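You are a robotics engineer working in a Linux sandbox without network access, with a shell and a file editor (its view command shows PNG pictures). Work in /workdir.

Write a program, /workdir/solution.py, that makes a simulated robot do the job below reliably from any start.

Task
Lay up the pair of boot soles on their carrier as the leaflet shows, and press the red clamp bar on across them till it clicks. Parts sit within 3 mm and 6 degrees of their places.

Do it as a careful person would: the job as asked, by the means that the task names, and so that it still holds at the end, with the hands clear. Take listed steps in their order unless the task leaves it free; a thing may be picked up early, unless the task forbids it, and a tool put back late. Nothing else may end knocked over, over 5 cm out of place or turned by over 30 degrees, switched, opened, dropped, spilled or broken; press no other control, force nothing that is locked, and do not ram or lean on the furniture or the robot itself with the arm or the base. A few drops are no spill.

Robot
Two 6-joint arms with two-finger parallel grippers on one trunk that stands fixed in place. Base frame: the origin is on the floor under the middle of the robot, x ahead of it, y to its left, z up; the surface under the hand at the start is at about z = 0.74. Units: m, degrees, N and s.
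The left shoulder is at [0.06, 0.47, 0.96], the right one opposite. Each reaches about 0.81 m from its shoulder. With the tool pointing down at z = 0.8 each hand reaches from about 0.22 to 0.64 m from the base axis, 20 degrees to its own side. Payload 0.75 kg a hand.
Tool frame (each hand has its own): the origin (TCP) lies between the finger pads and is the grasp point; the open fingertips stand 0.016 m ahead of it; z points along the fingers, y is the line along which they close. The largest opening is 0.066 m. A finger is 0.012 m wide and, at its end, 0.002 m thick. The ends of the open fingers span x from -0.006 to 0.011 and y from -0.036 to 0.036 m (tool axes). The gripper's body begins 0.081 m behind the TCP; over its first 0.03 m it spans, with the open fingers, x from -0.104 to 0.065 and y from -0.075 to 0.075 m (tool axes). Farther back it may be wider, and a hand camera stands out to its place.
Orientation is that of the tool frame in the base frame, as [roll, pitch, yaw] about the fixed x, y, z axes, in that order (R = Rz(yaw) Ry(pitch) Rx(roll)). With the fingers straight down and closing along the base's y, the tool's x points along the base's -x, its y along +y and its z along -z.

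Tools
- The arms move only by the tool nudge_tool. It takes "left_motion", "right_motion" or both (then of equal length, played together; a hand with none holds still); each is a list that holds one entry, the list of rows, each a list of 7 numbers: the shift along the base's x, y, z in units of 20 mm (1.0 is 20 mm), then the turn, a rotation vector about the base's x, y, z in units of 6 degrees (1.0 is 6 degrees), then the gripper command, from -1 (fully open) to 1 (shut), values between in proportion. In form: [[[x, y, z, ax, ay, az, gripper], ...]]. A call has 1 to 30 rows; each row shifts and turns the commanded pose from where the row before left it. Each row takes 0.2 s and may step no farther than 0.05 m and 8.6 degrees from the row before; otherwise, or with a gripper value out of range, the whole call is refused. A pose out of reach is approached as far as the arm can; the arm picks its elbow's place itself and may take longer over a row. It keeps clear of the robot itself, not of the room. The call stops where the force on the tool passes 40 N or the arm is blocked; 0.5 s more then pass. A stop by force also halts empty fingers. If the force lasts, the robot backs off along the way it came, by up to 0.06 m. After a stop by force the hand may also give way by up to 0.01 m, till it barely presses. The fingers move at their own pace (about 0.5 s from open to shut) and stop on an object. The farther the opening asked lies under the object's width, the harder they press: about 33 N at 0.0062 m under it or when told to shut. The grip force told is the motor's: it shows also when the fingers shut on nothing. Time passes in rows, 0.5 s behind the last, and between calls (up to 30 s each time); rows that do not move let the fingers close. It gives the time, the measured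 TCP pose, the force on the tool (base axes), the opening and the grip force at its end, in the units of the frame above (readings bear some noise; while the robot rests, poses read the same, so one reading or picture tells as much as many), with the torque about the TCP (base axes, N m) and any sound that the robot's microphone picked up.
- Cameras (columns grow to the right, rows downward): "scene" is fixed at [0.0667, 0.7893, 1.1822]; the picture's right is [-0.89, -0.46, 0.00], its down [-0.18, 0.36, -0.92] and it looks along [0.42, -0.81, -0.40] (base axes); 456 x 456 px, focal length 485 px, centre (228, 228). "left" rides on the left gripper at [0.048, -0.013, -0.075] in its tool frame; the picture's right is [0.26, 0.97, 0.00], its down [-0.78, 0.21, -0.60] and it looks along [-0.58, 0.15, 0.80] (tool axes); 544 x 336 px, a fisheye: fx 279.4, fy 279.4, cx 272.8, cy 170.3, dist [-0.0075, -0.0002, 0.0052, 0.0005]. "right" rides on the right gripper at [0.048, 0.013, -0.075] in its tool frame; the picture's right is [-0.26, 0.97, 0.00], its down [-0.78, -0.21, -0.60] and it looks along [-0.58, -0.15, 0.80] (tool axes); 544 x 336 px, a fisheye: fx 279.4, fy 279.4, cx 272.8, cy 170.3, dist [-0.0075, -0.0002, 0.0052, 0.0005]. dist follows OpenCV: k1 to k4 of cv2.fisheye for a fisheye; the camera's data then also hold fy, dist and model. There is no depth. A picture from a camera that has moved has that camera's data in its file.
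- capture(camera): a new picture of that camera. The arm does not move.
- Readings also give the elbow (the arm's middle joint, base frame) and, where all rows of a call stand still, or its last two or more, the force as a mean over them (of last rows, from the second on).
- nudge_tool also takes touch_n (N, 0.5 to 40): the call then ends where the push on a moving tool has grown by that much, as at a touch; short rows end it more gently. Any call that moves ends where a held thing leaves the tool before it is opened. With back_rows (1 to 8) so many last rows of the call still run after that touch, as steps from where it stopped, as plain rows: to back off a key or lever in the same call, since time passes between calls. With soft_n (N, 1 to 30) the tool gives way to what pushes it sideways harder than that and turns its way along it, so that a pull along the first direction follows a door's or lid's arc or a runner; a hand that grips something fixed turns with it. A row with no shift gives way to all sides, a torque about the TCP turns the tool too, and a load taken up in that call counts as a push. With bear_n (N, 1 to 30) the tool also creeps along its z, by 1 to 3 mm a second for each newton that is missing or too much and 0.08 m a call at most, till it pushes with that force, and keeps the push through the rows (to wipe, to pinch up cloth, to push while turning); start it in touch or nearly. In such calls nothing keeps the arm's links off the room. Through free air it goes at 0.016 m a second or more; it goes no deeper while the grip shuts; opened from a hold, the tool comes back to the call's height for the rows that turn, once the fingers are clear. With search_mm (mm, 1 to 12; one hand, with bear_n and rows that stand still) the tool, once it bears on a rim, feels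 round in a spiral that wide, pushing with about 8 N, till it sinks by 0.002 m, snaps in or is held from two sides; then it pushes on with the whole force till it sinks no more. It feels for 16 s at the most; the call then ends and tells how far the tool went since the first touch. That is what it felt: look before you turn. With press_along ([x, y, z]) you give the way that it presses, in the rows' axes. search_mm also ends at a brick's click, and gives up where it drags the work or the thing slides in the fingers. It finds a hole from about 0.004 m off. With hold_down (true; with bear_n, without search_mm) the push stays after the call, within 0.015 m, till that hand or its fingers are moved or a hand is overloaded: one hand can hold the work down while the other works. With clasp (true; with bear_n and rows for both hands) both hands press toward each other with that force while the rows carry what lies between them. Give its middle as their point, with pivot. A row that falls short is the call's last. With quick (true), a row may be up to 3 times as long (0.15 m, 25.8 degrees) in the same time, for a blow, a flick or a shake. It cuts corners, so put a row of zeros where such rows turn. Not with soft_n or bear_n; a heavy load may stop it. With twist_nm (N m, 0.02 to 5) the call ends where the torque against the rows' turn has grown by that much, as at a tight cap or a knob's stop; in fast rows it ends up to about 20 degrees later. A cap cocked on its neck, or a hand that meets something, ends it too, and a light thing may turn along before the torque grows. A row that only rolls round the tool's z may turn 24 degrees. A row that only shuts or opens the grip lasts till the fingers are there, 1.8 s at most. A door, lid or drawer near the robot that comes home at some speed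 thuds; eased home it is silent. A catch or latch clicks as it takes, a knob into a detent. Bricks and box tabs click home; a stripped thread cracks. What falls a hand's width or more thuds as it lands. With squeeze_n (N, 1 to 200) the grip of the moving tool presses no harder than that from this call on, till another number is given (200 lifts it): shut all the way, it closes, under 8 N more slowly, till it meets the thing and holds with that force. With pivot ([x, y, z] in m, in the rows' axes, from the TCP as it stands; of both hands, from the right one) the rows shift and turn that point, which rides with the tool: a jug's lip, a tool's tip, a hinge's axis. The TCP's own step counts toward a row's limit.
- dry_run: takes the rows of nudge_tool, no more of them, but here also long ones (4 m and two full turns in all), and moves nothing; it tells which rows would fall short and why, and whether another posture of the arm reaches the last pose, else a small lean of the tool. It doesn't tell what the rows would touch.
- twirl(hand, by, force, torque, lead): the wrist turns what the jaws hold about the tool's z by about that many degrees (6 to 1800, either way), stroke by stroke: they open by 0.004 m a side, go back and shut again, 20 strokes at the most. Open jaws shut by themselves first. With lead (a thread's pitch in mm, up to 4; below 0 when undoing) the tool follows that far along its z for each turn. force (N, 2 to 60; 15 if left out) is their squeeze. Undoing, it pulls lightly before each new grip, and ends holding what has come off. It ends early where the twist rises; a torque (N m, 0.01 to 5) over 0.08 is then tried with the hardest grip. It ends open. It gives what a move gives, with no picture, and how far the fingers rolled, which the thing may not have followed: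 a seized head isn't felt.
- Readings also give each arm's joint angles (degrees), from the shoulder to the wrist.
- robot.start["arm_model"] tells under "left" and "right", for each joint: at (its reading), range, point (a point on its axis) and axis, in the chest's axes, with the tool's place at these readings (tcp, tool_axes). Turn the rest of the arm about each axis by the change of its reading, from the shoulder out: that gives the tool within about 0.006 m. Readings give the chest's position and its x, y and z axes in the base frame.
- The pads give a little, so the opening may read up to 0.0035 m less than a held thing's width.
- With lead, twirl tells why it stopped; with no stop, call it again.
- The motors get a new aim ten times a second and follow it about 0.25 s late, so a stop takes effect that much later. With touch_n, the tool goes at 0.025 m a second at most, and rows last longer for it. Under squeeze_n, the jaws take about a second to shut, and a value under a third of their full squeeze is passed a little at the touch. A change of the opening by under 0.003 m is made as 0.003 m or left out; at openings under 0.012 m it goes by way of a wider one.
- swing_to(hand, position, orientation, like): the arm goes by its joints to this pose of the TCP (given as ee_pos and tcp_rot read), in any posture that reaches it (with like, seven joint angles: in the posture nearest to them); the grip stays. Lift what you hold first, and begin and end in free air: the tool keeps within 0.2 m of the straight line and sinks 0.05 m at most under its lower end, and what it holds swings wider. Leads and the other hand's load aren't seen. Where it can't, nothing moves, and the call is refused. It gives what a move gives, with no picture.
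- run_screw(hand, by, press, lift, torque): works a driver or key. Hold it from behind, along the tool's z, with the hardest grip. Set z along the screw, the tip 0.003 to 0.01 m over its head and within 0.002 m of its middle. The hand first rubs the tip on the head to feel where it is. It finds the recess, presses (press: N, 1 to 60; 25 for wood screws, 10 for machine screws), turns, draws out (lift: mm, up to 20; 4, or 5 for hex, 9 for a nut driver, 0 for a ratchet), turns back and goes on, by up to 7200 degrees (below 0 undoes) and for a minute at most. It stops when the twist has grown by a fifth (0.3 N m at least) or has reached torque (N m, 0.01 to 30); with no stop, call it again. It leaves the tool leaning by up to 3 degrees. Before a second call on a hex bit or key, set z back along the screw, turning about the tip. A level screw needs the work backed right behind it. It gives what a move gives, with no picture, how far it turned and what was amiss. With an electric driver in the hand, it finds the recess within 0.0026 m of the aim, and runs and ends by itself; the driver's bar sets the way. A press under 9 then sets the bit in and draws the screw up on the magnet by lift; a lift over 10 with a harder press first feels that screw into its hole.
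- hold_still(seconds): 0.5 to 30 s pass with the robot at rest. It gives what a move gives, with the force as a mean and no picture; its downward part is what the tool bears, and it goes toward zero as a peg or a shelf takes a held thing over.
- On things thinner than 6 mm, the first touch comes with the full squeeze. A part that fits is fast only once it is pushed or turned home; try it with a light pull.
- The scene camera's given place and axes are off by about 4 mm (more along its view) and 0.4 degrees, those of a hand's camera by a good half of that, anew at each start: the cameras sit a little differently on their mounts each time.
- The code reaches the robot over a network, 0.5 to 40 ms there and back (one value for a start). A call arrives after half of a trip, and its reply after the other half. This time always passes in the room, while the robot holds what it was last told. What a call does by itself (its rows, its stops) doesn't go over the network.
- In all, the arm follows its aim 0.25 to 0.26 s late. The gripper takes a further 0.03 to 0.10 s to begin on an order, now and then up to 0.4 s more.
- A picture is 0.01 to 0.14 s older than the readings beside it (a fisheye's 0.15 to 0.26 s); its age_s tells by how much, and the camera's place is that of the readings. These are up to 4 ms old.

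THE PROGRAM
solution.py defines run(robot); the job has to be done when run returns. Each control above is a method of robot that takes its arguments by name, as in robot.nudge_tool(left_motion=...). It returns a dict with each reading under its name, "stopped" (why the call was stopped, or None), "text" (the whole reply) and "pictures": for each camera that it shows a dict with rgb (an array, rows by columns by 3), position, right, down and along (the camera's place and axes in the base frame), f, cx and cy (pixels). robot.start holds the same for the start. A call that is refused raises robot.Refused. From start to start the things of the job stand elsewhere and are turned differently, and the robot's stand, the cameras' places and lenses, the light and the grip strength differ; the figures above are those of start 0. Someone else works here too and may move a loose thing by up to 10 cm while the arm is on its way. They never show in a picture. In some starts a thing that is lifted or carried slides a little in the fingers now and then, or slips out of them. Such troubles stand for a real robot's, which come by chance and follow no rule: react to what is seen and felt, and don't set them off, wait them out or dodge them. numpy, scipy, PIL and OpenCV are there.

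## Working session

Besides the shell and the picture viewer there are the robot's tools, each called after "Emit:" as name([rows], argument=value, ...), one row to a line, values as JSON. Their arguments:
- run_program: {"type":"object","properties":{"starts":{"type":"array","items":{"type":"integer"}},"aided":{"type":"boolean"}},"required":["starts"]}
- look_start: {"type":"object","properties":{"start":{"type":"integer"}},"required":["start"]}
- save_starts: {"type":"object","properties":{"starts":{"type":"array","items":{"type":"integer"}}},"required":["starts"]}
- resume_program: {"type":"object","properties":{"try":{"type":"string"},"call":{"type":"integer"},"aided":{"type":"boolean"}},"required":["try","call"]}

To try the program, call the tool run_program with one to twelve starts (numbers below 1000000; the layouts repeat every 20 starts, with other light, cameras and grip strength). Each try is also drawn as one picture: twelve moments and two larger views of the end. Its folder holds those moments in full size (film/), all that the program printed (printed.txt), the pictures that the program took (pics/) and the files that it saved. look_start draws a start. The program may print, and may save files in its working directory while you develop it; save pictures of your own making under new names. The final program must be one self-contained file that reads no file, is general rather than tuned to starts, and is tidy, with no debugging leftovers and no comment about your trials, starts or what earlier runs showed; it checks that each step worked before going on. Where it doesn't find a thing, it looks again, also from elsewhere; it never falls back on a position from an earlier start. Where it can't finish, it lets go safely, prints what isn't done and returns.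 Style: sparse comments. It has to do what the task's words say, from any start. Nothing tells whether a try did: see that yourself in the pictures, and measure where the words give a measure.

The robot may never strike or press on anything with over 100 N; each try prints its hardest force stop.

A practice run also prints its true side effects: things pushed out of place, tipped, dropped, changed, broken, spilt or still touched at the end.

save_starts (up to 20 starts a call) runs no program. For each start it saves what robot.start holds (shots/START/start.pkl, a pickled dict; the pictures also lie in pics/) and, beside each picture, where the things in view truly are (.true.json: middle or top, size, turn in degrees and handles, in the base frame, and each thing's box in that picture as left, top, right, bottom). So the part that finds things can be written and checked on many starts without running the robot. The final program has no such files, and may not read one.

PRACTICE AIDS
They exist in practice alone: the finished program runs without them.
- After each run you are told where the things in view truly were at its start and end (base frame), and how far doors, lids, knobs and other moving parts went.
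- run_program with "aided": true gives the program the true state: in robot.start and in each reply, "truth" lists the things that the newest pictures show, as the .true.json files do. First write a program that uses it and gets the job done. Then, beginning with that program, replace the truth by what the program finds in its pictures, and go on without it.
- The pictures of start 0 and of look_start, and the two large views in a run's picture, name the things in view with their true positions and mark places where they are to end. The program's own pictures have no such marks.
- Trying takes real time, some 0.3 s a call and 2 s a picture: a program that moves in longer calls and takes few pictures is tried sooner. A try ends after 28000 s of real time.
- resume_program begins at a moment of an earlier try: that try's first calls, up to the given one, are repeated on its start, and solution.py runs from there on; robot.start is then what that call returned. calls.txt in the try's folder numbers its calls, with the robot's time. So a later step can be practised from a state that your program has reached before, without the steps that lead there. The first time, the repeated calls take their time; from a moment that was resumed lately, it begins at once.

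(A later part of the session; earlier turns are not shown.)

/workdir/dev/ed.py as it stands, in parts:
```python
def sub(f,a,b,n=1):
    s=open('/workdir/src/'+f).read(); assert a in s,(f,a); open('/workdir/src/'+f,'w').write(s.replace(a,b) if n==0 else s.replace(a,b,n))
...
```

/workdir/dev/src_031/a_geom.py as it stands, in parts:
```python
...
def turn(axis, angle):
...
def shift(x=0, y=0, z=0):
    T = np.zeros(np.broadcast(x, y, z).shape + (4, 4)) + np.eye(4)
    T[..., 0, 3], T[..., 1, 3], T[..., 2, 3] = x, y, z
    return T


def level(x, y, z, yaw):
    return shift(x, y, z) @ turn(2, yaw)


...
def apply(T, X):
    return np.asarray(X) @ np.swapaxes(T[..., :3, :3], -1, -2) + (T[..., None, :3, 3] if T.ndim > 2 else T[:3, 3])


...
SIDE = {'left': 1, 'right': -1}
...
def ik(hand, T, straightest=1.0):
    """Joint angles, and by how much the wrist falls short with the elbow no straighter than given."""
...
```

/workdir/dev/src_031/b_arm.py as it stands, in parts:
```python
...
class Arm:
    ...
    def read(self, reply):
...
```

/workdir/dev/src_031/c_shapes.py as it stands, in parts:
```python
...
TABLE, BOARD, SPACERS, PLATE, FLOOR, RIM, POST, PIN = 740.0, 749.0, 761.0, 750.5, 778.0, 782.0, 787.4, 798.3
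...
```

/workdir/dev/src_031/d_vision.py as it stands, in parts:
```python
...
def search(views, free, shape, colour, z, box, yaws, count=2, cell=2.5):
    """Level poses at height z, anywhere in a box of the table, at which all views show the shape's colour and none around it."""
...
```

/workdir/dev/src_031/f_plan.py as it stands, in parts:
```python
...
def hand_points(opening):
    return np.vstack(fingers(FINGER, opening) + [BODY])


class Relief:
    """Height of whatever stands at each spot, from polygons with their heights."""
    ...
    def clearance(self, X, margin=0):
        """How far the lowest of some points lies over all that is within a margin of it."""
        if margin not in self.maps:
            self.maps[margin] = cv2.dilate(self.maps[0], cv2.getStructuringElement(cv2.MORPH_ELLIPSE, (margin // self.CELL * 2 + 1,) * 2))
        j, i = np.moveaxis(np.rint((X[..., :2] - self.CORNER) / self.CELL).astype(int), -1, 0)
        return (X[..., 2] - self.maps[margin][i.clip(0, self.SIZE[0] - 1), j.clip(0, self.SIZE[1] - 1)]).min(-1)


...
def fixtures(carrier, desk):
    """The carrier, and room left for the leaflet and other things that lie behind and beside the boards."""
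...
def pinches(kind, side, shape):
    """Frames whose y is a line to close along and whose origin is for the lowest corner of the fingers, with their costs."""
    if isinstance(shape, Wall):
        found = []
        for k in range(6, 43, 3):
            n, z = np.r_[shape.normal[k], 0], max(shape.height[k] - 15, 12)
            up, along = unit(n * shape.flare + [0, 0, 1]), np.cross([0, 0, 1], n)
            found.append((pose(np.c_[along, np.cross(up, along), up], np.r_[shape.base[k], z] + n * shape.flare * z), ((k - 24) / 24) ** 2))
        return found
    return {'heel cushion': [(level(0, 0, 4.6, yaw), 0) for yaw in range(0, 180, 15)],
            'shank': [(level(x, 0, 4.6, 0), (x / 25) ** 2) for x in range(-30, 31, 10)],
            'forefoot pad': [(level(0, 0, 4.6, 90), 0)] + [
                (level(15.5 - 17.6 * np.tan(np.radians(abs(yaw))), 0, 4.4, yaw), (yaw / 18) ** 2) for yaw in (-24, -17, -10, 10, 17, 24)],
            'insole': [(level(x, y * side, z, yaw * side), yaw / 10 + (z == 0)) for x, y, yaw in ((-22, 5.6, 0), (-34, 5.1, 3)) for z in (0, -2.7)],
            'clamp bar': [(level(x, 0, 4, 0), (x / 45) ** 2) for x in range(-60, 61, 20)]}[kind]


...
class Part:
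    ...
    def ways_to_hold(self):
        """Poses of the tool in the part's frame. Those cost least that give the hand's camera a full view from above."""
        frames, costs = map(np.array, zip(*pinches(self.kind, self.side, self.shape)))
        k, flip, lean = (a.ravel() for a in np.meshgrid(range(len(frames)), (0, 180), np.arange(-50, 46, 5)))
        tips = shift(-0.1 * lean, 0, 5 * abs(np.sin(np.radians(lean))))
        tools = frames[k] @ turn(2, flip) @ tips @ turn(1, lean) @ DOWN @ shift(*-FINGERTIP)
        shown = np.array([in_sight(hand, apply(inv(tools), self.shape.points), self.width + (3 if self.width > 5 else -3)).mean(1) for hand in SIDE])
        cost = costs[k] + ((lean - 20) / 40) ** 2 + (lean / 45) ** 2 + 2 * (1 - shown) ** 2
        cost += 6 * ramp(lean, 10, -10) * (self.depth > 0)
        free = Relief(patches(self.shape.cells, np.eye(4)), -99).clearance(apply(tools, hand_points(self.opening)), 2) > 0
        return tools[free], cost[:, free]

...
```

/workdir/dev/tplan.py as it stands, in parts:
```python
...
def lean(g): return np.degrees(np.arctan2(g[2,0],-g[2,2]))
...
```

Emit:
run_program(starts=[159,139,84,122], aided=true)

```text
start 159: the program ran to its end; ended at 1558 s after 765 calls; force stops 0; side effects: none; picture: runs/032_start159/film.png
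truly, at the start (base frame, m): sole carrier middle [0.488, -0.05, 0.769], turned -90.0 degrees; heel counter middle [0.349, 0.226, 0.775], turned 96.0 degrees; toe guard middle [0.613, 0.158, 0.766], turned -90.0 degrees; heel cushion middle [0.389, 0.129, 0.754], turned 142.0 degrees; nylon shank middle [0.525, 0.214, 0.754], turned 75.0 degrees; forefoot pad middle [0.533, 0.15, 0.754], turned -90.0 degrees; left insole middle [0.488, -0.429, 0.763], turned -90.0 degrees; heel counter middle [0.325, -0.285, 0.775], turned 108.0 degrees; toe guard middle [0.661, -0.292, 0.763], turned -5.0 degrees; heel cushion middle [0.454, -0.269, 0.754], turned -169.0 degrees; nylon shank middle [0.44, -0.348, 0.754], turned -106.0 degrees; forefoot pad middle [0.533, -0.25, 0.754], turned -90.0 degrees; right insole middle [0.487, 0.329, 0.763], turned -90.0 degrees; clamp bar middle [0.421, -0.528, 0.754], turned 170.0 degrees; sole parts board middle [0.488, 0.24, 0.75], turned -90.0 degrees; sole parts board middle [0.488, -0.36, 0.75], turned -90.0 degrees
truly, at the end (base frame, m): sole carrier middle [0.488, -0.05, 0.769], turned -90.0 degrees; heel counter middle [0.352, 0.223, 0.775], turned 97.0 degrees; toe guard middle [0.617, 0.157, 0.766], turned -89.0 degrees; heel cushion middle [0.392, 0.127, 0.754], turned 142.0 degrees; nylon shank middle [0.528, 0.213, 0.754], turned 76.0 degrees; forefoot pad middle [0.484, 0.132, 0.754], turned -91.0 degrees; left insole middle [0.488, -0.429, 0.763], turned -90.0 degrees; heel counter middle [0.325, -0.285, 0.775], turned 108.0 degrees; toe guard middle [0.661, -0.292, 0.763], turned -5.0 degrees; heel cushion middle [0.454, -0.269, 0.754], turned -169.0 degrees; nylon shank middle [0.44, -0.348, 0.754], turned -106.0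 degrees; forefoot pad middle [0.533, -0.25, 0.754], turned -90.0 degrees; right insole middle [0.489, 0.327, 0.763], turned -90.0 degrees; clamp bar middle [0.421, -0.528, 0.754], turned 170.0 degrees; sole parts board middle [0.488, -0.36, 0.75], turned -90.0 degrees; sole parts board middle [0.491, 0.238, 0.75], turned -90.0 degrees
Not done: lay the left heel cushion, lay the right heel cushion, lay the left shank, lay the right shank, lay the left forefoot pad, lay the right forefoot pad, lay the left heel counter, lay the right heel counter, lay the left toe guard, lay the right toe guard, lay the left insole, lay the right insole, lay the clamp bar, press the clamp bar on

start 139: the program ran to its end; ended at 1353 s after 682 calls; force stops 0; side effects: none; picture: runs/032_start139/film.png
truly, at the start (base frame, m): sole carrier middle [0.488, -0.05, 0.769], turned -90.0 degrees; heel counter middle [0.349, 0.226, 0.775], turned 96.0 degrees; toe guard middle [0.613, 0.158, 0.766], turned -90.0 degrees; heel cushion middle [0.389, 0.129, 0.754], turned 142.0 degrees; nylon shank middle [0.525, 0.214, 0.754], turned 75.0 degrees; forefoot pad middle [0.533, 0.15, 0.754], turned -90.0 degrees; left insole middle [0.487, -0.429, 0.763], turned -90.0 degrees; heel counter middle [0.325, -0.285, 0.775], turned 108.0 degrees; toe guard middle [0.661, -0.292, 0.763], turned -5.0 degrees; heel cushion middle [0.454, -0.269, 0.754], turned -169.0 degrees; nylon shank middle [0.44, -0.348, 0.754], turned -106.0 degrees; forefoot pad middle [0.533, -0.25, 0.754], turned -90.0 degrees; right insole middle [0.487, 0.329, 0.763], turned -90.0 degrees; clamp bar middle [0.421, -0.528, 0.754], turned 170.0 degrees; sole parts board middle [0.488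, -0.36, 0.75], turned -90.0 degrees; sole parts board middle [0.488, 0.24, 0.75], turned -90.0 degrees
truly, at the end (base frame, m): sole carrier middle [0.488, -0.05, 0.769], turned -90.0 degrees; heel counter middle [0.352, 0.223, 0.775], turned 96.0 degrees; toe guard middle [0.617, 0.156, 0.766], turned -90.0 degrees; heel cushion middle [0.392, 0.126, 0.754], turned 142.0 degrees; nylon shank middle [0.528, 0.212, 0.754], turned 76.0 degrees; forefoot pad middle [0.494, 0.153, 0.754], turned -89.0 degrees; left insole middle [0.487, -0.429, 0.763], turned -90.0 degrees; heel counter middle [0.325, -0.285, 0.775], turned 108.0 degrees; toe guard middle [0.661, -0.292, 0.763], turned -5.0 degrees; heel cushion middle [0.454, -0.269, 0.754], turned -169.0 degrees; nylon shank middle [0.44, -0.348, 0.754], turned -106.0 degrees; forefoot pad middle [0.533, -0.25, 0.754], turned -90.0 degrees; right insole middle [0.49, 0.326, 0.763], turned -90.0 degrees; clamp bar middle [0.421, -0.528, 0.754], turned 170.0 degrees; sole parts board middle [0.488, -0.36, 0.75], turned -90.0 degrees; sole parts board middle [0.491, 0.237, 0.75], turned -90.0 degrees
Not done: lay the left heel cushion, lay the right heel cushion, lay the left shank, lay the right shank, lay the left forefoot pad, lay the right forefoot pad, lay the left heel counter, lay the right heel counter, lay the left toe guard, lay the right toe guard, lay the left insole, lay the right insole, lay the clamp bar, press the clamp bar on

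start 84: the program ran to its end; ended at 1586 s after 793 calls; force stops 0; side effects: none; picture: runs/032_start84/film.png
truly, at the start (base frame, m): sole carrier middle [0.488, -0.05, 0.769], turned -90.0 degrees; heel counter middle [0.33, 0.181, 0.773], turned -173.0 degrees; toe guard middle [0.613, 0.158, 0.766], turned -90.0 degrees; heel cushion middle [0.458, 0.145, 0.754], turned -90.0 degrees; nylon shank middle [0.478, 0.228, 0.754], turned -90.0 degrees; forefoot pad middle [0.533, 0.15, 0.754], turned -90.0 degrees; left insole middle [0.5, -0.44, 0.763], turned -93.0 degrees; heel counter middle [0.352, -0.256, 0.775], turned 33.0 degrees; toe guard middle [0.661, -0.245, 0.765], turned 177.0 degrees; heel cushion middle [0.479, -0.255, 0.754], turned -93.0 degrees; nylon shank middle [0.534, -0.386, 0.754], turned -93.0 degrees; forefoot pad middle [0.554, -0.263, 0.754], turned -93.0 degrees; right insole middle [0.487, 0.329, 0.763], turned -90.0 degrees; clamp bar middle [0.497, -0.513, 0.756], turned 177.0 degrees; sole parts board middle [0.488, 0.24, 0.75], turned -90.0 degrees; sole parts board middle [0.504, -0.371, 0.75], turned -93.0 degrees
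truly, at the end (base frame, m): sole carrier middle [0.488, -0.05, 0.769], turned -90.0 degrees; heel counter middle [0.331, 0.179, 0.773], turned -173.0 degrees; toe guard middle [0.613, 0.162, 0.766], turned -94.0 degrees; heel cushion middle [0.461, 0.144, 0.754], turned -90.0 degrees; nylon shank middle [0.48, 0.227, 0.754], turned -90.0 degrees; forefoot pad middle [0.534, 0.163, 0.754], turned -92.0 degrees; left insole middle [0.5, -0.44, 0.763], turned -93.0 degrees; heel counter middle [0.352, -0.256, 0.775], turned 33.0 degrees; toe guard middle [0.661, -0.245, 0.765], turned 177.0 degrees; heel cushion middle [0.479, -0.255, 0.754], turned -93.0 degrees; nylon shank middle [0.534, -0.386, 0.754], turned -93.0 degrees; forefoot pad middle [0.554, -0.263, 0.754], turned -93.0 degrees; right insole middle [0.491, 0.328, 0.763], turned -90.0 degrees; clamp bar middle [0.497, -0.513, 0.756], turned 177.0 degrees; sole parts board middle [0.504, -0.371, 0.75], turned -93.0 degrees; sole parts board middle [0.491, 0.238, 0.75], turned -90.0 degrees
Not done: lay the left heel cushion, lay the right heel cushion, lay the left shank, lay the right shank, lay the left forefoot pad, lay the right forefoot pad, lay the left heel counter, lay the right heel counter, lay the left toe guard, lay the right toe guard, lay the left insole, lay the right insole, lay the clamp bar, press the clamp bar on

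start 122: the program ran to its end; ended at 1048 s after 574 calls; force stops 0; side effects: none; picture: runs/032_start122/film.png
truly, at the start (base frame, m): sole carrier middle [0.488, 0.0, 0.769], turned -90.0 degrees; heel counter middle [0.306, 0.216, 0.772], turned 90.0 degrees; toe guard middle [0.613, 0.208, 0.766], turned -90.0 degrees; heel cushion middle [0.433, 0.175, 0.754], turned -123.0 degrees; nylon shank middle [0.505, 0.285, 0.754], turned 119.0 degrees; forefoot pad middle [0.532, 0.211, 0.754], turned 170.0 degrees; left insole middle [0.487, -0.379, 0.763], turned -90.0 degrees; heel counter middle [0.32, -0.196, 0.775], turned 99.0 degrees; toe guard middle [0.659, -0.201, 0.764], turned 177.0 degrees; heel cushion middle [0.458, -0.195, 0.754], turned -90.0 degrees; nylon shank middle [0.454, -0.289, 0.754], turned -173.0 degrees; forefoot pad middle [0.541, -0.244, 0.754], turned 165.0 degrees; right insole middle [0.487, 0.379, 0.763], turned -90.0 degrees; clamp bar middle [0.488, -0.452, 0.756], turned 180.0 degrees; sole parts board middle [0.488, -0.31, 0.75], turned -90.0 degrees; sole parts board middle [0.488, 0.29, 0.75], turned -90.0 degrees
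truly, at the end (base frame, m): sole carrier middle [0.488, 0.0, 0.769], turned -90.0 degrees; heel counter middle [0.302, 0.216, 0.771], turned 90.0 degrees; toe guard middle [0.612, 0.208, 0.766], turned -90.0 degrees; heel cushion middle [0.432, 0.175, 0.754], turned -123.0 degrees; nylon shank middle [0.504, 0.285, 0.754], turned 119.0 degrees; forefoot pad middle [0.436, 0.249, 0.754], turned 62.0 degrees; left insole middle [0.487, -0.379, 0.763], turned -90.0 degrees; heel counter middle [0.32, -0.196, 0.775], turned 99.0 degrees; toe guard middle [0.659, -0.201, 0.764], turned 177.0 degrees; heel cushion middle [0.458, -0.195, 0.754], turned -90.0 degrees; nylon shank middle [0.454, -0.289, 0.754], turned -173.0 degrees; forefoot pad middle [0.541, -0.244, 0.754], turned 165.0 degrees; right insole middle [0.487, 0.379, 0.763], turned -90.0 degrees; clamp bar middle [0.488, -0.452, 0.756], turned 180.0 degrees; sole parts board middle [0.488, -0.31, 0.75], turned -90.0 degrees; sole parts board middle [0.487, 0.29, 0.75], turned -90.0 degrees
Not done: lay the left heel cushion, lay the right heel cushion, lay the left shank, lay the right shank, lay the left forefoot pad, lay the right forefoot pad, lay the left heel counter, lay the right heel counter, lay the left toe guard, lay the right toe guard, lay the left insole, lay the right insole, lay the clamp bar, press the clamp bar on
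```

```bash
cd /workdir; for r in runs/032*; do echo $r; grep -h "RESULT\|home" $r/notes.txt | sed 's/^[0-9]* t[0-9]* //; s/  */ /g' | sort -k2,3 -s | cut -c1-100; done
```

```text
runs/032_start122
RESULT 10 0.8 ok 49.3 0.6 [-0.45 1.2 -1.42 -1.25 -0.11 0.2 ]
RESULT 10 0.8 ok 49.0 0.62 [ 0.26 1.07 -0.36 -1.07 -0.03 -0.14]
RESULT 10 0.8 ok 49.3 0.61 [ 1.36 1.22 -2.37 -1.08 -0.03 0.07]
RESULT 10 0.8 ok 49.3 0.61 [ 0.52 1.38 -0.69 -0.94 -0.05 0.26]
RESULT 10 0.8 ok 49.3 0.58 [ 1.29 -0.76 -1.11 -0.3 -0.2 -0.07]
RESULT 10 0.8 ok 49.3 0.57 [ 0.97 1.43 -0.11 -1.03 0.05 0.09]
RESULT 10 0.8 ok 49.3 0.61 [-0.59 0.84 -0.46 -0.78 0.08 0.38]
RESULT 16 0.8 ok 47.5 0.63 [ 1.17 -0.58 -0.95 -0.31 -0.37 0.15]
RESULT 16 0.8 FAIL e commanded pose is now the measured one
RESULT 16 0.8 ok 47.5 0.57 [ 0.26 0.42 -1.25 -0.38 -0.06 0.87]
RESULT 16 0.8 ok 47.5 0.61 [ 2.13 1.59 -0.41 -0.84 -0.07 0.13]
RESULT 16 0.8 ok 47.5 0.57 [ 0.46 1.24 -0.08 -1.34 0.02 0.65]
RESULT 16 0.8 FAIL e commanded pose is now the measured one
RESULT 16 0.8 ok 47.7 0.61 [ 2.12 -0.55 -0.39 -0.22 -0.37 0.6 ]
RESULT 200 -0.7 ok 45.4 0.64 [ 1.38 -0.18 -0.28 -0.05 -0.28 -0.11]
RESULT 200 -0.7 ok 45.6 0.63 [ 0.53 -0.5 0.72 0.01 -0.17 0.57]
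RESULT 200 -0.7 ok 45.4 0.59 [ 1.85 0.01 -1.72 -0.32 -0.48 -0.26]
RESULT 200 -0.7 ok 45.4 0.65 [ 1.41 -0.21 0.43 -0.32 -0.29 0.2 ]
RESULT 200 -0.7 ok 45.4 0.62 [ 0.29 -0.43 -0.43 0.09 -0.21 0.2 ]
RESULT 200 -0.7 ok 45.6 0.64 [-0.48 -0.93 -1.06 -0.22 -0.13 -2.33]
RESULT 200 -0.7 FAIL e commanded pose is now the measured one
RESULT 200 0.8 ok 45.4 0.68 [ 1.83 0.06 0.29 -0.73 -0.42 0.23]
RESULT 200 0.8 ok 45.3 0.63 [-0.14 0.49 -0.44 -0.68 0.12 -0.78]
RESULT 200 0.8 ok 45.4 0.66 [-0.43 0.39 -0.54 -0.71 0.02 -0.12]
RESULT 200 0.8 ok 45.4 0.66 [ 0.1 0.88 -0.33 -1.23 0.05 -0.99]
RESULT 200 0.8 ok 45.7 0.63 [ 1.29 -0.6 -0.62 -0.2 -0.18 -2.16]
RESULT 200 0.8 FAIL e commanded pose is now the measured one
RESULT 200 0.8 ok 45.4 0.64 [ 0.64 -0.59 -1.08 -0.23 -0.11 -2.16]
home [428.53 247.98 749. ] 151.68360851558353 0.0
runs/032_start139
RESULT 10 0.8 ok 49.4 0.65 [ 0.84 -1.17 -0.05 -0.48 -0.47 0.63]
RESULT 10 0.8 FAIL e commanded pose is now the measured one
RESULT 10 0.8 FAIL the fingers missed the left forefoot pad
RESULT 10 0.8 ok 49.4 0.61 [ 2.01 1.36 -1.5 -0.68 -0.1 1.85]
RESULT 10 0.8 ok 49.4 0.62 [ 1.22 -1.05 -0.08 -0.62 -0.64 1.06]
RESULT 10 0.8 ok 49.3 0.64 [-0.01 -1.08 -1.72 -0.4 -0.56 0.13]
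RESULT 10 0.8 ok 49.3 0.6 [-0.24 1.11 -1.63 -0.19 -0.02 0.38]
RESULT 16 0.8 FAIL e commanded pose is now the measured one
RESULT 16 0.8 FAIL e commanded pose is now the measured one
RESULT 16 0.8 ok 47.5 0.6 [-1.27 -0.91 -1.39 -0.1 -0.25 0.81]
RESULT 16 0.8 FAIL the fingers missed the left forefoot pad
RESULT 16 0.8 ok 47.4 0.61 [ 0.01 -0.88 -0.33 -0.09 -0.39 0.97]
RESULT 16 0.8 ok 47.6 0.62 [ 1.06 -0.95 0.11 -0.39 -0.49 0.5 ]
RESULT 16 0.8 ok 47.5 0.63 [ 1.24 -0.94 -0.71 -0.4 -0.51 0.39]
RESULT 200 -0.7 ok 45.5 0.65 [-0.53 -0.53 -1.74 0.14 -0.27 0.57]
RESULT 200 -0.7 ok 45.6 0.59 [ 0.39 -0.27 -2.47 -0.23 -0.48 0.09]
RESULT 200 -0.7 FAIL the fingers missed the left forefoot pad
RESULT 200 -0.7 ok 45.4 0.65 [ 1.63 -0.22 -1.73 0. -0.48 -0.31]
RESULT 200 -0.7 ok 45.4 0.65 [-0.81 -0.6 -1.04 -0.08 -0.35 0.29]
RESULT 200 -0.7 ok 45.6 0.7 [ 0.17 -0.61 -0.58 -0.19 -0.45 0.07]
RESULT 200 -0.7 ok 45.4 0.67 [ 1.96 -0.25 -0.98 -0.23 -0.53 -0.14]
RESULT 200 0.8 ok 45.1 0.66 [-3.62 -1.18 -1.38 0.3 0.3 -2.51]
RESULT 200 0.8 FAIL e commanded pose is now the measured one
RESULT 200 0.8 FAIL the fingers missed the left forefoot pad
RESULT 200 0.8 ok 45.5 0.64 [-0.8 -0.74 -1.22 0.04 -0.28 0.46]
RESULT 200 0.8 ok 45.4 0.71 [ 0.55 -0.58 -1.1 -0.16 -0.47 1.17]
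RESULT 200 0.8 ok 45.4 0.64 [ 0.04 -0.5 -0.94 -0.34 -0.45 0.02]
RESULT 200 0.8 ok 45.5 0.67 [ 2.57 -0.14 -2.06 0.06 -0.53 0.22]
home [483.9 141.76 749. ] -0.36277290139220497 0.0
runs/032_start159
RESULT 10 0.8 ok 49.2 0.69 [ 1.21 -0.91 -0.52 -0.56 -0.71 0.54]
RESULT 10 0.8 FAIL e commanded pose is now the measured one
RESULT 10 0.8 FAIL e commanded pose is now the measured one
RESULT 10 0.8 FAIL e commanded pose is now the measured one
RESULT 10 0.8 ok 49.2 0.65 [ 1.32 -0.83 -0.41 -0.37 -0.53 0.5 ]
RESULT 10 0.8 ok 49.2 0.67 [ 1.27 -1.05 -0.64 -0.41 -0.46 0.44]
RESULT 10 0.8 ok 49.0 0.66 [-0.6 -1.24 -0.42 -0.26 -0.48 -1.58]
RESULT 16 0.8 FAIL e commanded pose is now the measured one
RESULT 16 0.8 FAIL e commanded pose is now the measured one
RESULT 16 0.8 ok 47.7 0.66 [ 0.41 -0.91 -1.11 -0.28 -0.55 0.35]
RESULT 16 0.8 FAIL e commanded pose is now the measured one
RESULT 16 0.8 ok 47.7 0.67 [ 1.6 -0.8 -0.43 -0.33 -0.73 0.7 ]
RESULT 16 0.8 FAIL e commanded pose is now the measured one
RESULT 16 0.8 ok 47.7 0.65 [ 0.98 -0.78 -1.08 -0.04 -0.6 0.6 ]
RESULT 200 -0.7 ok 45.8 0.61 [ 0.2 -0.48 -1.69 -0.43 -0.57 -0.06]
RESULT 200 -0.7 ok 45.8 0.7 [ 0.54 -0.56 -1.88 -0.1 -0.44 -0.12]
RESULT 200 -0.7 ok 45.6 0.7 [ 1.67 -0.33 -0.1 -0.16 -0.54 0.31]
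RESULT 200 -0.7 ok 45.8 0.64 [-1.3 -0.6 -2.15 0.5 -0.09 2.67]
RESULT 200 -0.7 ok 45.8 0.66 [ 0.85 -0.48 -0.43 -0.29 -0.53 0.25]
RESULT 200 -0.7 ok 45.8 0.61 [-0.64 -0.73 0.08 0.2 -0.42 2.27]
RESULT 200 -0.7 ok 45.8 0.66 [ 1.72 -0.17 -0.44 -0.1 -0.57 1.03]
RESULT 200 0.8 ok 45.8 0.66 [ 0.5 -0.4 -1.99 -0.24 -0.64 -0.26]
RESULT 200 0.8 FAIL the fingers missed the left forefoot pad
RESULT 200 0.8 ok 45.8 0.62 [ 0.19 -0.43 -1.5 -0.06 -0.61 0.01]
RESULT 200 0.8 FAIL the fingers missed the left forefoot pad
RESULT 200 0.8 ok 45.6 0.68 [ 1.27 -0.32 -0.08 -0.23 -0.63 -0. ]
RESULT 200 0.8 ok 45.8 0.68 [ 0.07 -0.42 -0.57 0.03 -0.26 -4.27]
RESULT 200 0.8 ok 45.6 0.63 [ 1.24 -0.14 -0.06 -0.43 -0.65 0.04]
home [485.17 143.4 749. ] -0.18038463000643193 0.0
runs/032_start84
RESULT 10 0.8 ok 49.2 0.64 [-1.26 -1.27 -0.78 -0.16 -0.54 0.21]
RESULT 10 0.8 ok 49.3 0.65 [-1.5 -1.41 -3.16 -0.14 -0.39 0.8 ]
RESULT 10 0.8 FAIL e commanded pose is now the measured one
RESULT 10 0.8 ok 49.3 0.65 [ 0.23 -1.08 -0.67 -0.32 -0.48 0.29]
RESULT 10 0.8 FAIL e commanded pose is now the measured one
RESULT 10 0.8 FAIL e commanded pose is now the measured one
RESULT 10 0.8 FAIL e commanded pose is now the measured one
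RESULT 16 0.8 ok 47.4 0.65 [-0.58 -0.9 -1.55 -0.09 -0.47 0.32]
RESULT 16 0.8 FAIL e commanded pose is now the measured one
RESULT 16 0.8 ok 47.5 0.66 [ 0.77 -0.65 -0.47 -0.62 -0.58 0.84]
RESULT 16 0.8 FAIL e commanded pose is now the measured one
RESULT 16 0.8 ok 47.7 0.67 [-0.21 -0.9 -0.97 -0.29 -0.56 0.94]
RESULT 16 0.8 FAIL e commanded pose is now the measured one
RESULT 16 0.8 FAIL e commanded pose is now the measured one
RESULT 200 -0.7 ok 45.4 0.69 [-0.05 -0.39 -0.42 -0.15 -0.43 -0.16]
RESULT 200 -0.7 ok 45.1 0.7 [-6.42 -1.49 -0.99 1.1 0.76 -2.5 ]
RESULT 200 -0.7 ok 45.6 0.69 [ 0.31 -0.51 -1.95 -0.09 -0.4 -0.38]
RESULT 200 -0.7 ok 45.4 0.65 [-0.5 -0.5 -2.25 -0.08 -0.45 -0.93]
RESULT 200 -0.7 ok 45.4 0.67 [ 0.47 -0.42 -2.44 -0.08 -0.42 -0.78]
RESULT 200 -0.7 ok 45.4 0.68 [-0.15 -0.44 -2.66 -0.08 -0.47 -0.63]
RESULT 200 -0.7 ok 45.7 0.61 [-2.74 -0.99 -2.17 -0.07 -0.21 3.72]
RESULT 200 0.8 FAIL e commanded pose is now the measured one
RESULT 200 0.8 FAIL e commanded pose is now the measured one
RESULT 200 0.8 ok 45.3 0.68 [ 1.16 -0.23 -0.01 -0.34 -0.53 -0.29]
RESULT 200 0.8 FAIL e commanded pose is now the measured one
RESULT 200 0.8 FAIL the fingers missed the left forefoot pad
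RESULT 200 0.8 ok 45.6 0.65 [ 0.01 -0.44 -0.84 -0.18 -0.54 -0. ]
RESULT 200 0.8 ok 45.4 0.69 [-0.33 -0.61 -2.63 -0.23 -0.48 -0.4 ]
home [557.36 189.91 749. ] 0.2885945076726758 0.0
```

```bash
cd /workdir; cat > dev/t25.py <<'E'
exec(open('/workdir/dev/tplan.py').read().split("if __name__")[0])
p=Part('toe guard',1); D=shift(538,-50)
T=level(732,148,763,165+90)@turn(1,0)@shift(*-p.shape.centre); T[2,3]=742
for T in (T,):
  for hand in SIDE:
    tools=T@p.grasps; q,short=ik(hand,tools); q2,_=ik(hand,shift(z=45)@tools)
    R=Relief(fixtures(D,shift(z=-50)@D),TABLE)
    cl=R.clearance(apply(tools,hand_points(18)),2)
    for i in np.argsort(q[:,1]+short)[:6]: print(hand,round(lean(p.grasps[i])),tools[i,:3,3],q[i],short[i].round(),q2[i,1:3],cl[i].round(1))
E
python3 dev/t25.py
```

```text
left -50 [701.94 136.15 777.27] [-23.17  67.81  44.24 -39.85  25.13  54.29] 0.0 [62.57 45.86] 19.5
left -50 [709.03 128.2  778.11] [-26.96  68.45  42.73  -9.22  19.06  14.75] 0.0 [63.22 44.36] 20.3
left 45 [700.15 138.2  774.56] [ -23.56   69.35   38.99  -27.67   31.38 -137.68] 0.0 [64.32 40.28] 19.5
left -45 [702.39 135.64 777.95] [-23.7   70.15  36.67 -26.42  32.67  40.79] 0.0 [65.19 37.85] 19.5
left 45 [706.82 129.79 775.4 ] [ -27.1    70.48   36.49   -5.02   28.11 -169.4 ] 0.0 [65.45 37.84] 20.3
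left -50 [696.7  145.32 775.82] [-19.71  70.52  38.91 -48.65  37.29  70.95] 0.0 [65.17 40.86] 18.0
right -40 [740.61 119.31 778.49] [ 44.34  80.37  12.23 -20.18  51.83  36.55] 177.0 [77.08 12.23] 12.1
right -40 [750.7  122.29 777.04] [42.09 80.48 12.23 -9.1  48.06 18.39] 178.0 [77.19 12.23] 18.0
right -40 [759.86 127.33 775.24] [40.09 80.58 12.23  2.48 47.18  0.33] 186.0 [77.33 12.23] 16.2
right -35 [741.4  119.52 778.9 ] [ 43.81  79.55  12.23 -16.11  56.55  33.54] 189.0 [76.3  12.23] 19.5
right -35 [751.44 122.66 777.45] [41.81 79.65 12.23 -6.85 53.61 16.65] 192.0 [76.41 12.23] 18.1
right -35 [730.85 118.68 779.74] [ 45.91  79.48  12.23 -24.19  61.88  50.11] 195.0 [76.26 12.23] 20.3
```

```bash
cd /workdir; cat > dev/t26.py <<'E'
import glob,re,numpy as np
rows=[]
for f in sorted(glob.glob('/workdir/runs/032*/notes.txt')):
    for l in open(f):
        if ' home ' in l: h=np.radians(float(l.split(']')[1].split()[0]))
        if re.search(r'\bat\b +\[',l): at=np.array(l[l.index('[')+1:l.index(']')].split(),float)
        if 'RESULT' in l:
            w=l.split(); rows.append((at[0]*np.cos(h)+at[1]*np.sin(h),-at[0]*np.sin(h)+at[1]*np.cos(h),at[2]+float(w[4]),w[5]=='FAIL'))
R=np.array(rows,float)
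for z0,z1 in ((-3,-0.5),(-0.5,0.3),(0.3,1),(1,1.5),(1.5,4)):
    print(z0,z1,['%d/%d'%(R[m,3].sum(),m.sum()) for x0,x1 in ((-4,-0.7),(-0.7,0.2),(0.2,1),(1,5)) for m in [(R[:,2]>=z0)&(R[:,2]<z1)&(R[:,0]>=x0)&(R[:,0]<x1)]])
E
python3 dev/t26.py
```

```text
-3 -0.5 ['0/5', '0/7', '0/2', '0/2']
-0.5 0.3 ['0/4', '3/11', '2/8', '0/3']
0.3 1 ['4/7', '3/10', '1/7', '0/2']
1 1.5 ['4/5', '2/6', '1/12', '0/3']
1.5 4 ['3/4', '6/7', '4/5', '0/2']
```

```bash
cd /workdir; python3 - <<'E'
exec(open('/workdir/dev/ed.py').read())
sub('f_plan.py',"(level(15.5 - 17.6 * np.tan(np.radians(abs(yaw))), 0, 4.4, yaw)","(level(17.5 - 17.6 * np.tan(np.radians(abs(yaw))), 0, 3.9, yaw)")
sub('f_plan.py',"np.arange(-50, 46, 5)","np.arange(-55, 46, 5)")
E
python3 dev/t25.py | head -3; python3 dev/tplan.py 0 1:30 3 5 6:30 7 14 16 17:55 19; cat src/d_vision.py src/e_colour.py
```

```text
left -55 [701.57 136.6  776.47] [-22.66  66.79  49.43 -59.62  20.54  74.07] 0.0 [61.26 51.5 ] 19.5
left -55 [708.56 128.55 777.31] [-26.77  67.03  48.76 -21.73   9.95  27.28] 0.0 [61.51 50.82] 20.3
left -50 [701.94 136.15 777.27] [-23.17  67.81  44.24 -39.85  25.13  54.29] 0.0 [62.57 45.86] 19.5
[504, 504, 294, 294, 294, 294, 358, 358, 464, 464, 158, 158, 275] 519
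0 [488   0] 0.2l10 0.2r10 0.2l15 0.9r10 0.9l25 1.0r25 0.5l10 0.5r10 1.3l35 1.3r35 7.3r-15l5 6.1l15r-0 0.7r25 2s
1 [508 -50] 0.2l10 0.2r10 0.3l20 0.2r10 4.9l35 2.0r25 0.5l10 0.5r10 6.9l35l40 1.4r35 6.0r-25 7.1l35r-0 0.6r15 8s
3 [488 100] 0.2l10 0.2r10 0.2l15 2.7r35 0.2l10 7.6r15r40 0.5l10 0.5r10 0.7l20 3.4r40 9.3r35l-0 2.1l-10 5.7r30 5s
5 [488  50] 0.2l10 0.2r10 0.3l10 0.2r15 0.5l25 1.8r35 0.5l10 0.6r10 0.9l25 2.0r35 7.3r20l15 4.6l-20 1.6r30 2s
6 [508  50] 0.2l10 0.2r10 0.3l10 1.9r10 1.2l20 5.8r25r40 0.5l10 0.5r10 1.2l35 8.1r35r40 7.8r25l10 6.0l-25 5.2r25 10s
7 [438   0] 0.2l10 0.2r10 0.2l15 0.2r10 0.2l15 0.2r15 0.5l10 0.5r10 0.9l25 4.8r20r25 5.5r-5l-0 4.5l-5r-0 0.3r15 6s
14 [ 488 -100] 0.2l10 0.2r10 1.0l25 0.3r10 4.5l15r35 0.2r10 0.5l10 0.5r10 5.0l40 0.7r20 2.1r-10 7.3l40r-0 0.3r10 9s
16 [438 -50] 0.2l10 0.2r10 0.2l15 0.9r10 0.9l25 0.2r10 0.5l10 0.5r10 5.5l25l35 0.6r20 2.5r-10 5.1l20r-0 0.5r15 8s
17 [533 -50] 0.2l10 0.2r10 0.5l25 0.2r10 9.6l25l40 2.7r25 0.5l10 0.5r10 7.1l45 2.0r40 7.9r-0r30 9.1l40r-0 3.4r30 7s
19 [488 -50] 0.2l10 0.2r10 0.5l10 0.2r10 1.8l35 0.5r25 0.5l10 0.5r10 2.3l40 4.9r25r25 4.6r-20 6.4l30r-0 0.8r10 9s


# ---------------------------------------------------------------- pictures


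def mount(hand):
    s = SIDE[hand]
    return shift(47.7, -12.8 * s, -74.8) @ turn(2, -14.85 * s) @ turn(1, -36.64) @ turn(2, 90)


def ramp(value, zero, one):
    return np.clip((value - zero) / (one - zero), 0, 1)


def sample(image, uv):
    flat = np.clip(uv, -9, 9999).reshape(-1, 2).astype(np.float32)
    rows = np.resize(flat, (-(-len(flat) // 1024) or 1, 1024, 2))
    values = cv2.remap(image, rows, None, cv2.INTER_LINEAR, borderMode=cv2.BORDER_REPLICATE)
    return values.reshape(-1, *image.shape[2:])[:len(flat)].reshape(uv.shape[:-1] + image.shape[2:])


class View:
    """A hand camera's picture. Its pose, T, is the best estimate of the true one."""

    def __init__(self, picture, arm, white):
        self.hand, self.opening = arm.hand, arm.opening
        self.rgb = picture['rgb'].astype(np.float32)
        self.focal, self.middle, self.dist = np.array([picture['f'], picture['fy']]), np.array([picture['cx'], picture['cy']]), picture['dist']
        axes = Rotation.from_matrix(np.array([picture['right'], picture['down'], picture['along']]).T).as_matrix()
        self.T = pose(axes, np.array(picture['position']) * 1000)
        self.q = arm.q + np.linalg.lstsq(jacobian(arm.hand, arm.q), gap_between(self.T @ inv(mount(arm.hand)), fk(arm.hand, arm.q)), rcond=None)[0]
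        self.white = white
        self.frame = np.zeros(self.rgb.shape[:2], np.uint8)
        v, u = np.indices(self.frame.shape)
        self.frame[3:-3, 3:-3] = 1
        self.frame[np.hypot(u - self.middle[0], v - self.middle[1]) > 295] = 0
        self.free = self.frame
        self.likeness = {}

    def project(self, X, T=np.eye(4)):
        c = apply(inv(self.T) @ T, X)
        r = norm(c[..., :2]) + 1e-9
        a = np.minimum(np.arctan2(r, c[..., 2]), 1.6)
        return c[..., :2] * (a * np.polyval([*self.dist[::-1], 1], a * a) / r)[..., None] * self.focal + self.middle

    def paint(self, cells, T, grow=0, scale=1):
        mask = np.zeros(np.multiply(self.frame.shape, scale), np.uint8)
        for cell in cells:
            uv = (self.project(cell, T) + 0.5) * scale - 0.5
            cv2.fillConvexPoly(mask, cv2.convexHull((uv * 16).astype(np.int32)), 1, 8, 4)
        return cv2.dilate(mask, cv2.getStructuringElement(cv2.MORPH_ELLIPSE, (2 * grow + 1,) * 2)) if grow else mask

    def hide_fingers(self, tool):
        cells = [(c[:, None] + (c - c[:, None]) * np.array([0, 0.25, 0.5])[:, None, None, None]).reshape(-1, 3) for c in fingers(WEDGE, self.opening)]
        self.free = self.frame & ~self.paint(cells, tool, 3) & ~self.paint(fingers(BOSS, self.opening), tool, 5) & 1

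    def without(self, parts):
        """The pixels that show neither the fingers nor any of these parts."""
        mask = self.free
        for part in parts:
            mask = mask & ~self.paint(part.shape.cells, part.pose, 4) & 1
        return mask

    def colour(self, name):
        """How much each pixel looks like a thing of that colour, 0 to 1. A clipped channel may truly be brighter."""
        if name not in self.likeness:
            rgb = cv2.GaussianBlur(self.rgb, (0, 0), 0.7)
            clipped, rgb = ramp(rgb, 242, 252), rgb / self.white.astype(np.float32)
            self.likeness[name] = np.max([likeness(rgb + clipped * (gain * rgb.max(2, keepdims=True) - rgb), name) for gain in (1, 1.18)], 0)
        return self.likeness[name]


def outline(view, shape, T, free):
    """The visible edge points of a shape, their pixels, and the outward normals and tones there."""
    X, along, out, tone = shape.edges(apply(inv(T), view.T[:3, 3]))
    uv = view.project(X, T)
    n = unit(view.project(X + along * 0.01, T) - uv)[:, ::-1] * [1, -1]
    spread = (n * (view.project(X + out * 0.01, T) - uv)).sum(1) * 100
    n *= np.sign(spread)[:, None]
    seen = (sample(free, uv) > 0) & (abs(spread) > 0.4)
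    if shape.cells:
        seen &= (tone != 0) | (sample(view.paint(shape.cells, T, scale=2), (uv + n * 1.5) * 2 + 0.5) == 0)
    return X[seen], uv[seen], n[seen], tone[seen, None]


def find_edges(view, colour, uv, n, tone, reach):
    """Offset along each normal to the likeliest edge, and whether there is one."""
    s = np.arange(-reach - 2.5, reach + 2.6, 0.5)
    line = uv[:, None] + n[:, None] * s[:, None]
    slope = gaussian_filter1d(sample(view.rgb, line), 1.2, axis=1, order=1) * 2
    like = sample(view.colour(colour), line)
    strength = np.where(tone, -tone * slope.mean(2), norm(slope) / 1.7)
    worth = np.where(tone, 1, 0.15 + np.clip(np.roll(like, 4, 1) - np.roll(like, -4, 1), 0, 1))
    peak = (strength > np.roll(strength, 1, 1)) & (strength >= np.roll(strength, -1, 1)) & (strength > 2.5) & (abs(s) <= reach)
    score = np.where(peak, worth * np.sqrt(abs(strength)) * np.exp(-1.5 * (s / reach) ** 2), 0)
    k = score.argmax(1).clip(1, len(s) - 2)
    a, b, c = (strength[np.arange(len(k)), k + d] for d in (-1, 0, 1))
    return s[k] + (0.25 * (a - c) / np.minimum(a - 2 * b + c, -1e-6)).clip(-0.5, 0.5), score.max(1) > 0


class Fit:
    """Pose of a shape refined on its edges in some views. A prior is a pose and its spread in the axes of a frame."""

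    def __init__(self, views, shape, colour, T, spread, prior=None, frame=None, free=None):
        prior = T if prior is None else prior
        frame = pose(np.eye(3), apply(prior, shape.centre)) if frame is None else frame
        free = free or [view.free for view in views]
        stiffness = np.diag(1 / np.square(spread))
        self.T = T
        for reach in np.maximum(np.array([6, 5, 4, 3, 2, 2]) * shape.grain, 2):
            away = gap_between(inv(frame) @ self.T @ inv(prior) @ frame, np.eye(4))
            H, b, misses = stiffness.copy(), -stiffness @ away, []
            for view, mask in zip(views, free):
                X, uv, n, tone = outline(view, shape, self.T, mask)
                if len(X) < 3:
                    continue
                offset, found = find_edges(view, colour, uv, n, tone, reach)
                X = apply(inv(frame) @ self.T, X)
                G = np.stack([((view.project(X + d * 0.01, frame) - uv) * n).sum(1) * 100 for d in np.eye(3)], 1)
                J = np.hstack([G, np.radians(np.cross(X, G))])
                weight = found / (1 + (offset / (0.25 * reach)) ** 2) / (0.4 * reach) ** 2
                H += J.T * weight @ J
                b += J.T * weight @ offset
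                misses += list(np.where(found, abs(offset), 9))
            self.T = frame @ twist(np.linalg.solve(H, b)) @ inv(frame) @ self.T
        self.count = len(misses)
        self.share = np.sum(np.exp(-0.5 * np.square(np.divide(misses, 0.8 if len(views) == 1 else 1.3)))) / (self.count + 5)
        self.covariance = inv(H)


JITTER = np.vstack([np.zeros(6), np.random.default_rng(0).normal(size=(200, 6))])


def lock(views, shape, colour, T, span, spread, frame=None, free=None, tries=3):
    """Search the poses within a span of T for the shape's contrast, and refine the best of them."""
    frame = pose(np.eye(3), apply(T, shape.centre)) if frame is None else frame
    free = free or [view.free for view in views]
    moved = lambda d: frame @ shift(*d.T[:3]) @ turn(0, d.T[3]) @ turn(1, d.T[4]) @ turn(2, d.T[5]) @ inv(frame) @ T
    likes = [cv2.GaussianBlur(np.dstack([view.colour(colour), view.colour('light')]), (0, 0), 1.5 * shape.grain) for view in views]

    def contrast(d, about):
        score = -0.5 * np.square(d / spread).sum(1)
        for view, mask, like in zip(views, free, likes):
            X, _, n, tone = (a[::len(a) // 200 + 1] for a in outline(view, shape, about, mask))
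            uv, n = view.project(X, moved(d)), 2.5 * shape.grain * n
            step = np.tanh(3 / shape.grain * (sample(like, uv - n) - sample(like, uv + n)))
            score += (np.where(tone.T, tone.T * step[..., 1], step[..., 0]) * sample(mask, uv)).sum(1)
        return score

    grid = np.stack(np.meshgrid(*[np.linspace(-s, s, 2 * int(min(np.ceil(s / 2), 6)) + 1) for s in span]), -1).reshape(-1, 6)
    score, fits = contrast(grid, T), []
    for _ in range(tries):
        best = grid[score.argmax()]
        score[abs(grid - best).max(1) < 3.1] = -np.inf
        for scale in (1, 1, 0.6, 0.4) * (shape.grain < 1):
            near = best + JITTER * scale * np.minimum(spread, 2) / 1.5
            best = near[contrast(near, moved(best)).argmax()]
        fits.append(Fit(views, shape, colour, moved(best), spread, T, frame, free))
        if fits[-1].share > 0.8 or np.isinf(score).all():
            break
    return max(fits, key=lambda fit: fit.share)


def search(views, free, shape, colour, z, box, yaws, count=2, cell=2.5):
    """Level poses at height z, anywhere in a box of the table, at which all views show the shape's colour and none around it."""
    x, y = np.meshgrid(np.arange(box[0], box[1], cell), np.arange(box[2], box[3], cell), indexing='ij')
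    points = np.vstack([shape.inside, shape.outside])
    weights = np.r_[np.full(len(shape.inside), 1 / len(shape.inside)), np.full(len(shape.outside), -1 / len(shape.outside))]
    floors = np.round((points[:, 2] - points[0, 2]) / 8) * 8 + points[0, 2]
    centre = shape.centre * [1, 1, 0]
    half = int(norm(points[:, :2] - centre[:2]).max() / cell) + 2
    scores = np.zeros((len(yaws),) + x.shape, np.float32)
    for floor in np.unique(floors):
        uvs = [view.project(np.stack([x, y, np.full_like(x, z + floor)], -1)) for view in views]
        like = np.array([sample(view.colour(colour), uv) for view, uv in zip(views, uvs)])
        seen = np.array([sample(mask, uv) for mask, uv in zip(free, uvs)]) > 0
        layer = np.where(seen.any(0), (np.where(seen, like, 9).min(0) + (like * seen).sum(0) / np.maximum(seen.sum(0), 1)) / 2, 0.2)
        for score, yaw in zip(scores, yaws):
            kernel = np.zeros((2 * half + 1,) * 2, np.float32)
            i, j, _ = (np.round(apply(turn(2, yaw), points[floors == floor] - centre) / cell).astype(int) + half).T
            np.add.at(kernel, (i, j), weights[floors == floor])
            score += cv2.filter2D(layer.astype(np.float32), -1, kernel)
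    found = []
    for _ in range(count):
        k, i, j = np.unravel_index(scores.argmax(), scores.shape)
        found.append((scores[k, i, j], level(x[i, j], y[i, j], z, yaws[k]) @ shift(*-centre)))
        scores[abs(wrap(np.array(yaws) - yaws[k])) < 35, max(i - 5, 0):i + 6, max(j - 5, 0):j + 6] = -9
    return found


def covered(view, shape, colour, T, free):
    """The likeness of each pixel that the shape would fill."""
    return view.colour(colour)[(view.paint(shape.cells, T) & free).view(bool)]


def tumble(views, free, shape, colour, T):
    """The pose about where T is, however tilted, in which the shape covers most of its colour."""
    random, middle = np.random.default_rng(0), shift(*shape.centre)
    scored = lambda P: (sum((covered(view, shape, colour, P, mask) - 0.45).sum() for view, mask in zip(views, free)), P)
    pool = [scored(T)]
    for scale in np.geomspace(1, 0.05, 16):
        pool += [scored(P @ middle @ twist(random.normal(size=6) * scale * np.repeat([8, 30], 3)) @ inv(middle))
                 for _, P in pool for _ in range(120 // len(pool))]
        pool = sorted(pool, key=lambda entry: -entry[0])[:8]
    T = pool[0][1]
    return T if T[2, 2] > 0 or isinstance(shape, Wall) else T @ middle @ turn(0, 180) @ inv(middle)


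# ---------------------------------------------------------------- where the arms and the carrier truly are


class Calibration:
    """Kalman filter over each arm's joint offsets, flex and camera mount, and the carrier's x, y and yaw, at first and now."""
    SPREAD = [2, 2, 2, 3, 3, 3] + [0.08, 0.15, 0.5, 1.0] + [0.2, 0.2, 0.2, 0.3, 0.3, 0.3]

    def __init__(self):
        self.P = np.diag(np.square(self.SPREAD * 2 + [0] * 6))
        self.x = np.zeros(len(self.P))
        self.mounts, self.mounted = {hand: mount(hand) for hand in SIDE}, dict.fromkeys(SIDE, False)

    def block(self, hand):
        return np.arange(len(self.SPREAD)) + len(self.SPREAD) * (hand == 'right')

    def offsets(self, hand, q, x=None):
        own = (self.x if x is None else x)[self.block(hand)]
        return own[:6] + np.r_[0, own[6:10], 0] * (gravity(hand, q) - [0, 8, 4, 0, 0, 0])

    def tool(self, hand, q, x=None):
        return fk(hand, q + self.offsets(hand, q, x))

    def mount(self, hand, x=None):
        return shift(*FINGERTIP) @ twist((self.x if x is None else x)[self.block(hand)][10:]) @ shift(*-FINGERTIP) @ self.mounts[hand]

    def camera(self, view, x=None):
        return self.tool(view.hand, view.q, x) @ self.mount(view.hand, x)

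    def reading(self, hand, q):
        """What the joints read when they truly stand at q."""
        return q - self.offsets(hand, q - self.offsets(hand, q))

    def carrier(self, x=None):
        a, b, yaw = (self.x if x is None else x)[-3:]
        return level(a, b, 0, yaw)

    def desk(self):
        """Where the carrier stood at first; the boards lie to either side of that."""
        return self.carrier(self.x[:-3])

    def begin(self, T):
        self.x[-6:] = [T[0, 3], T[1, 3], heading(T)] * 2
        self.P[-6:, -6:] = np.tile(np.diag([40, 40, 10]) ** 2, (2, 2))

    def doubt(self, hand):
        self.P[self.block(hand), self.block(hand)] += np.square(self.SPREAD) / 50

    def loosen(self, mm, T=None):
        if T is not None:
            self.x[-3:] = T[0, 3], T[1, 3], heading(T)
        self.P[-3:, -3:] += np.diag([mm, mm, mm / 4]) ** 2

    def update(self, view, fit):
        """Take in a fit of the carrier in a view."""
        seen, middle = inv(view.T) @ fit.T, shift(*CARRIER.centre)
        miss = lambda x: gap_between(self.camera(view, x) @ seen @ middle, self.carrier(x) @ middle)
        noise = 4 * fit.covariance + np.diag([0.4] * 3 + [0.1] * 3) ** 2
        x = self.x.copy()
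        for _ in range(2):
            r = miss(x)
            H = np.zeros((6, len(x)))
            for k in [*self.block(view.hand), -3, -2, -1]:
                H[:, k] = (r - miss(x + np.eye(len(x))[k] * 1e-3)) * 1e3
            K = self.P @ H.T @ inv(H @ self.P @ H.T + noise)
            x = self.x + K @ (r + H @ (x - self.x))
        self.x, self.P = x, self.P - K @ H @ self.P
        self.P = (self.P + self.P.T) / 2
        view.T = self.camera(view)
        view.carrier = view.T @ seen


def likeness(rgb, name):
    r, g, b = np.moveaxis(np.log(rgb + 6), -1, 0)
    light, red, blue = np.exp((r + g + b) / 3), r - g, b - g
    return {'light': lambda: ramp(np.log(light), 3.4, 5.3),
            'blue': lambda: ramp(blue - red, 0.25, 0.6) * ramp(blue, 0.08, 0.22) * np.maximum(ramp(light, 60, 95), ramp(red, -0.7, -0.9)),
            'yellow': lambda: ramp(blue, -0.28, -0.55) * ramp(red, 0.32, 0.2),
            'orange': lambda: ramp(red, 0.16, 0.32) * ramp(blue, -0.15, -0.35),
            'teal': lambda: ramp(red, -0.3, -0.6) * ramp(blue, 0.25, 0.12),
            'red': lambda: ramp(red, 0.3, 0.7) * ramp(blue, -0.3, -0.15),
            'white': lambda: ramp(np.hypot(red - 0.01, blue + 0.03), 0.17, 0.07) * ramp(light, 50, 75),
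            'black': lambda: np.maximum(ramp(np.hypot(red + 0.01, blue - 0.02), 0.22, 0.08) * ramp(light, 190, 80), ramp(light, 60, 35))}[name]()
```

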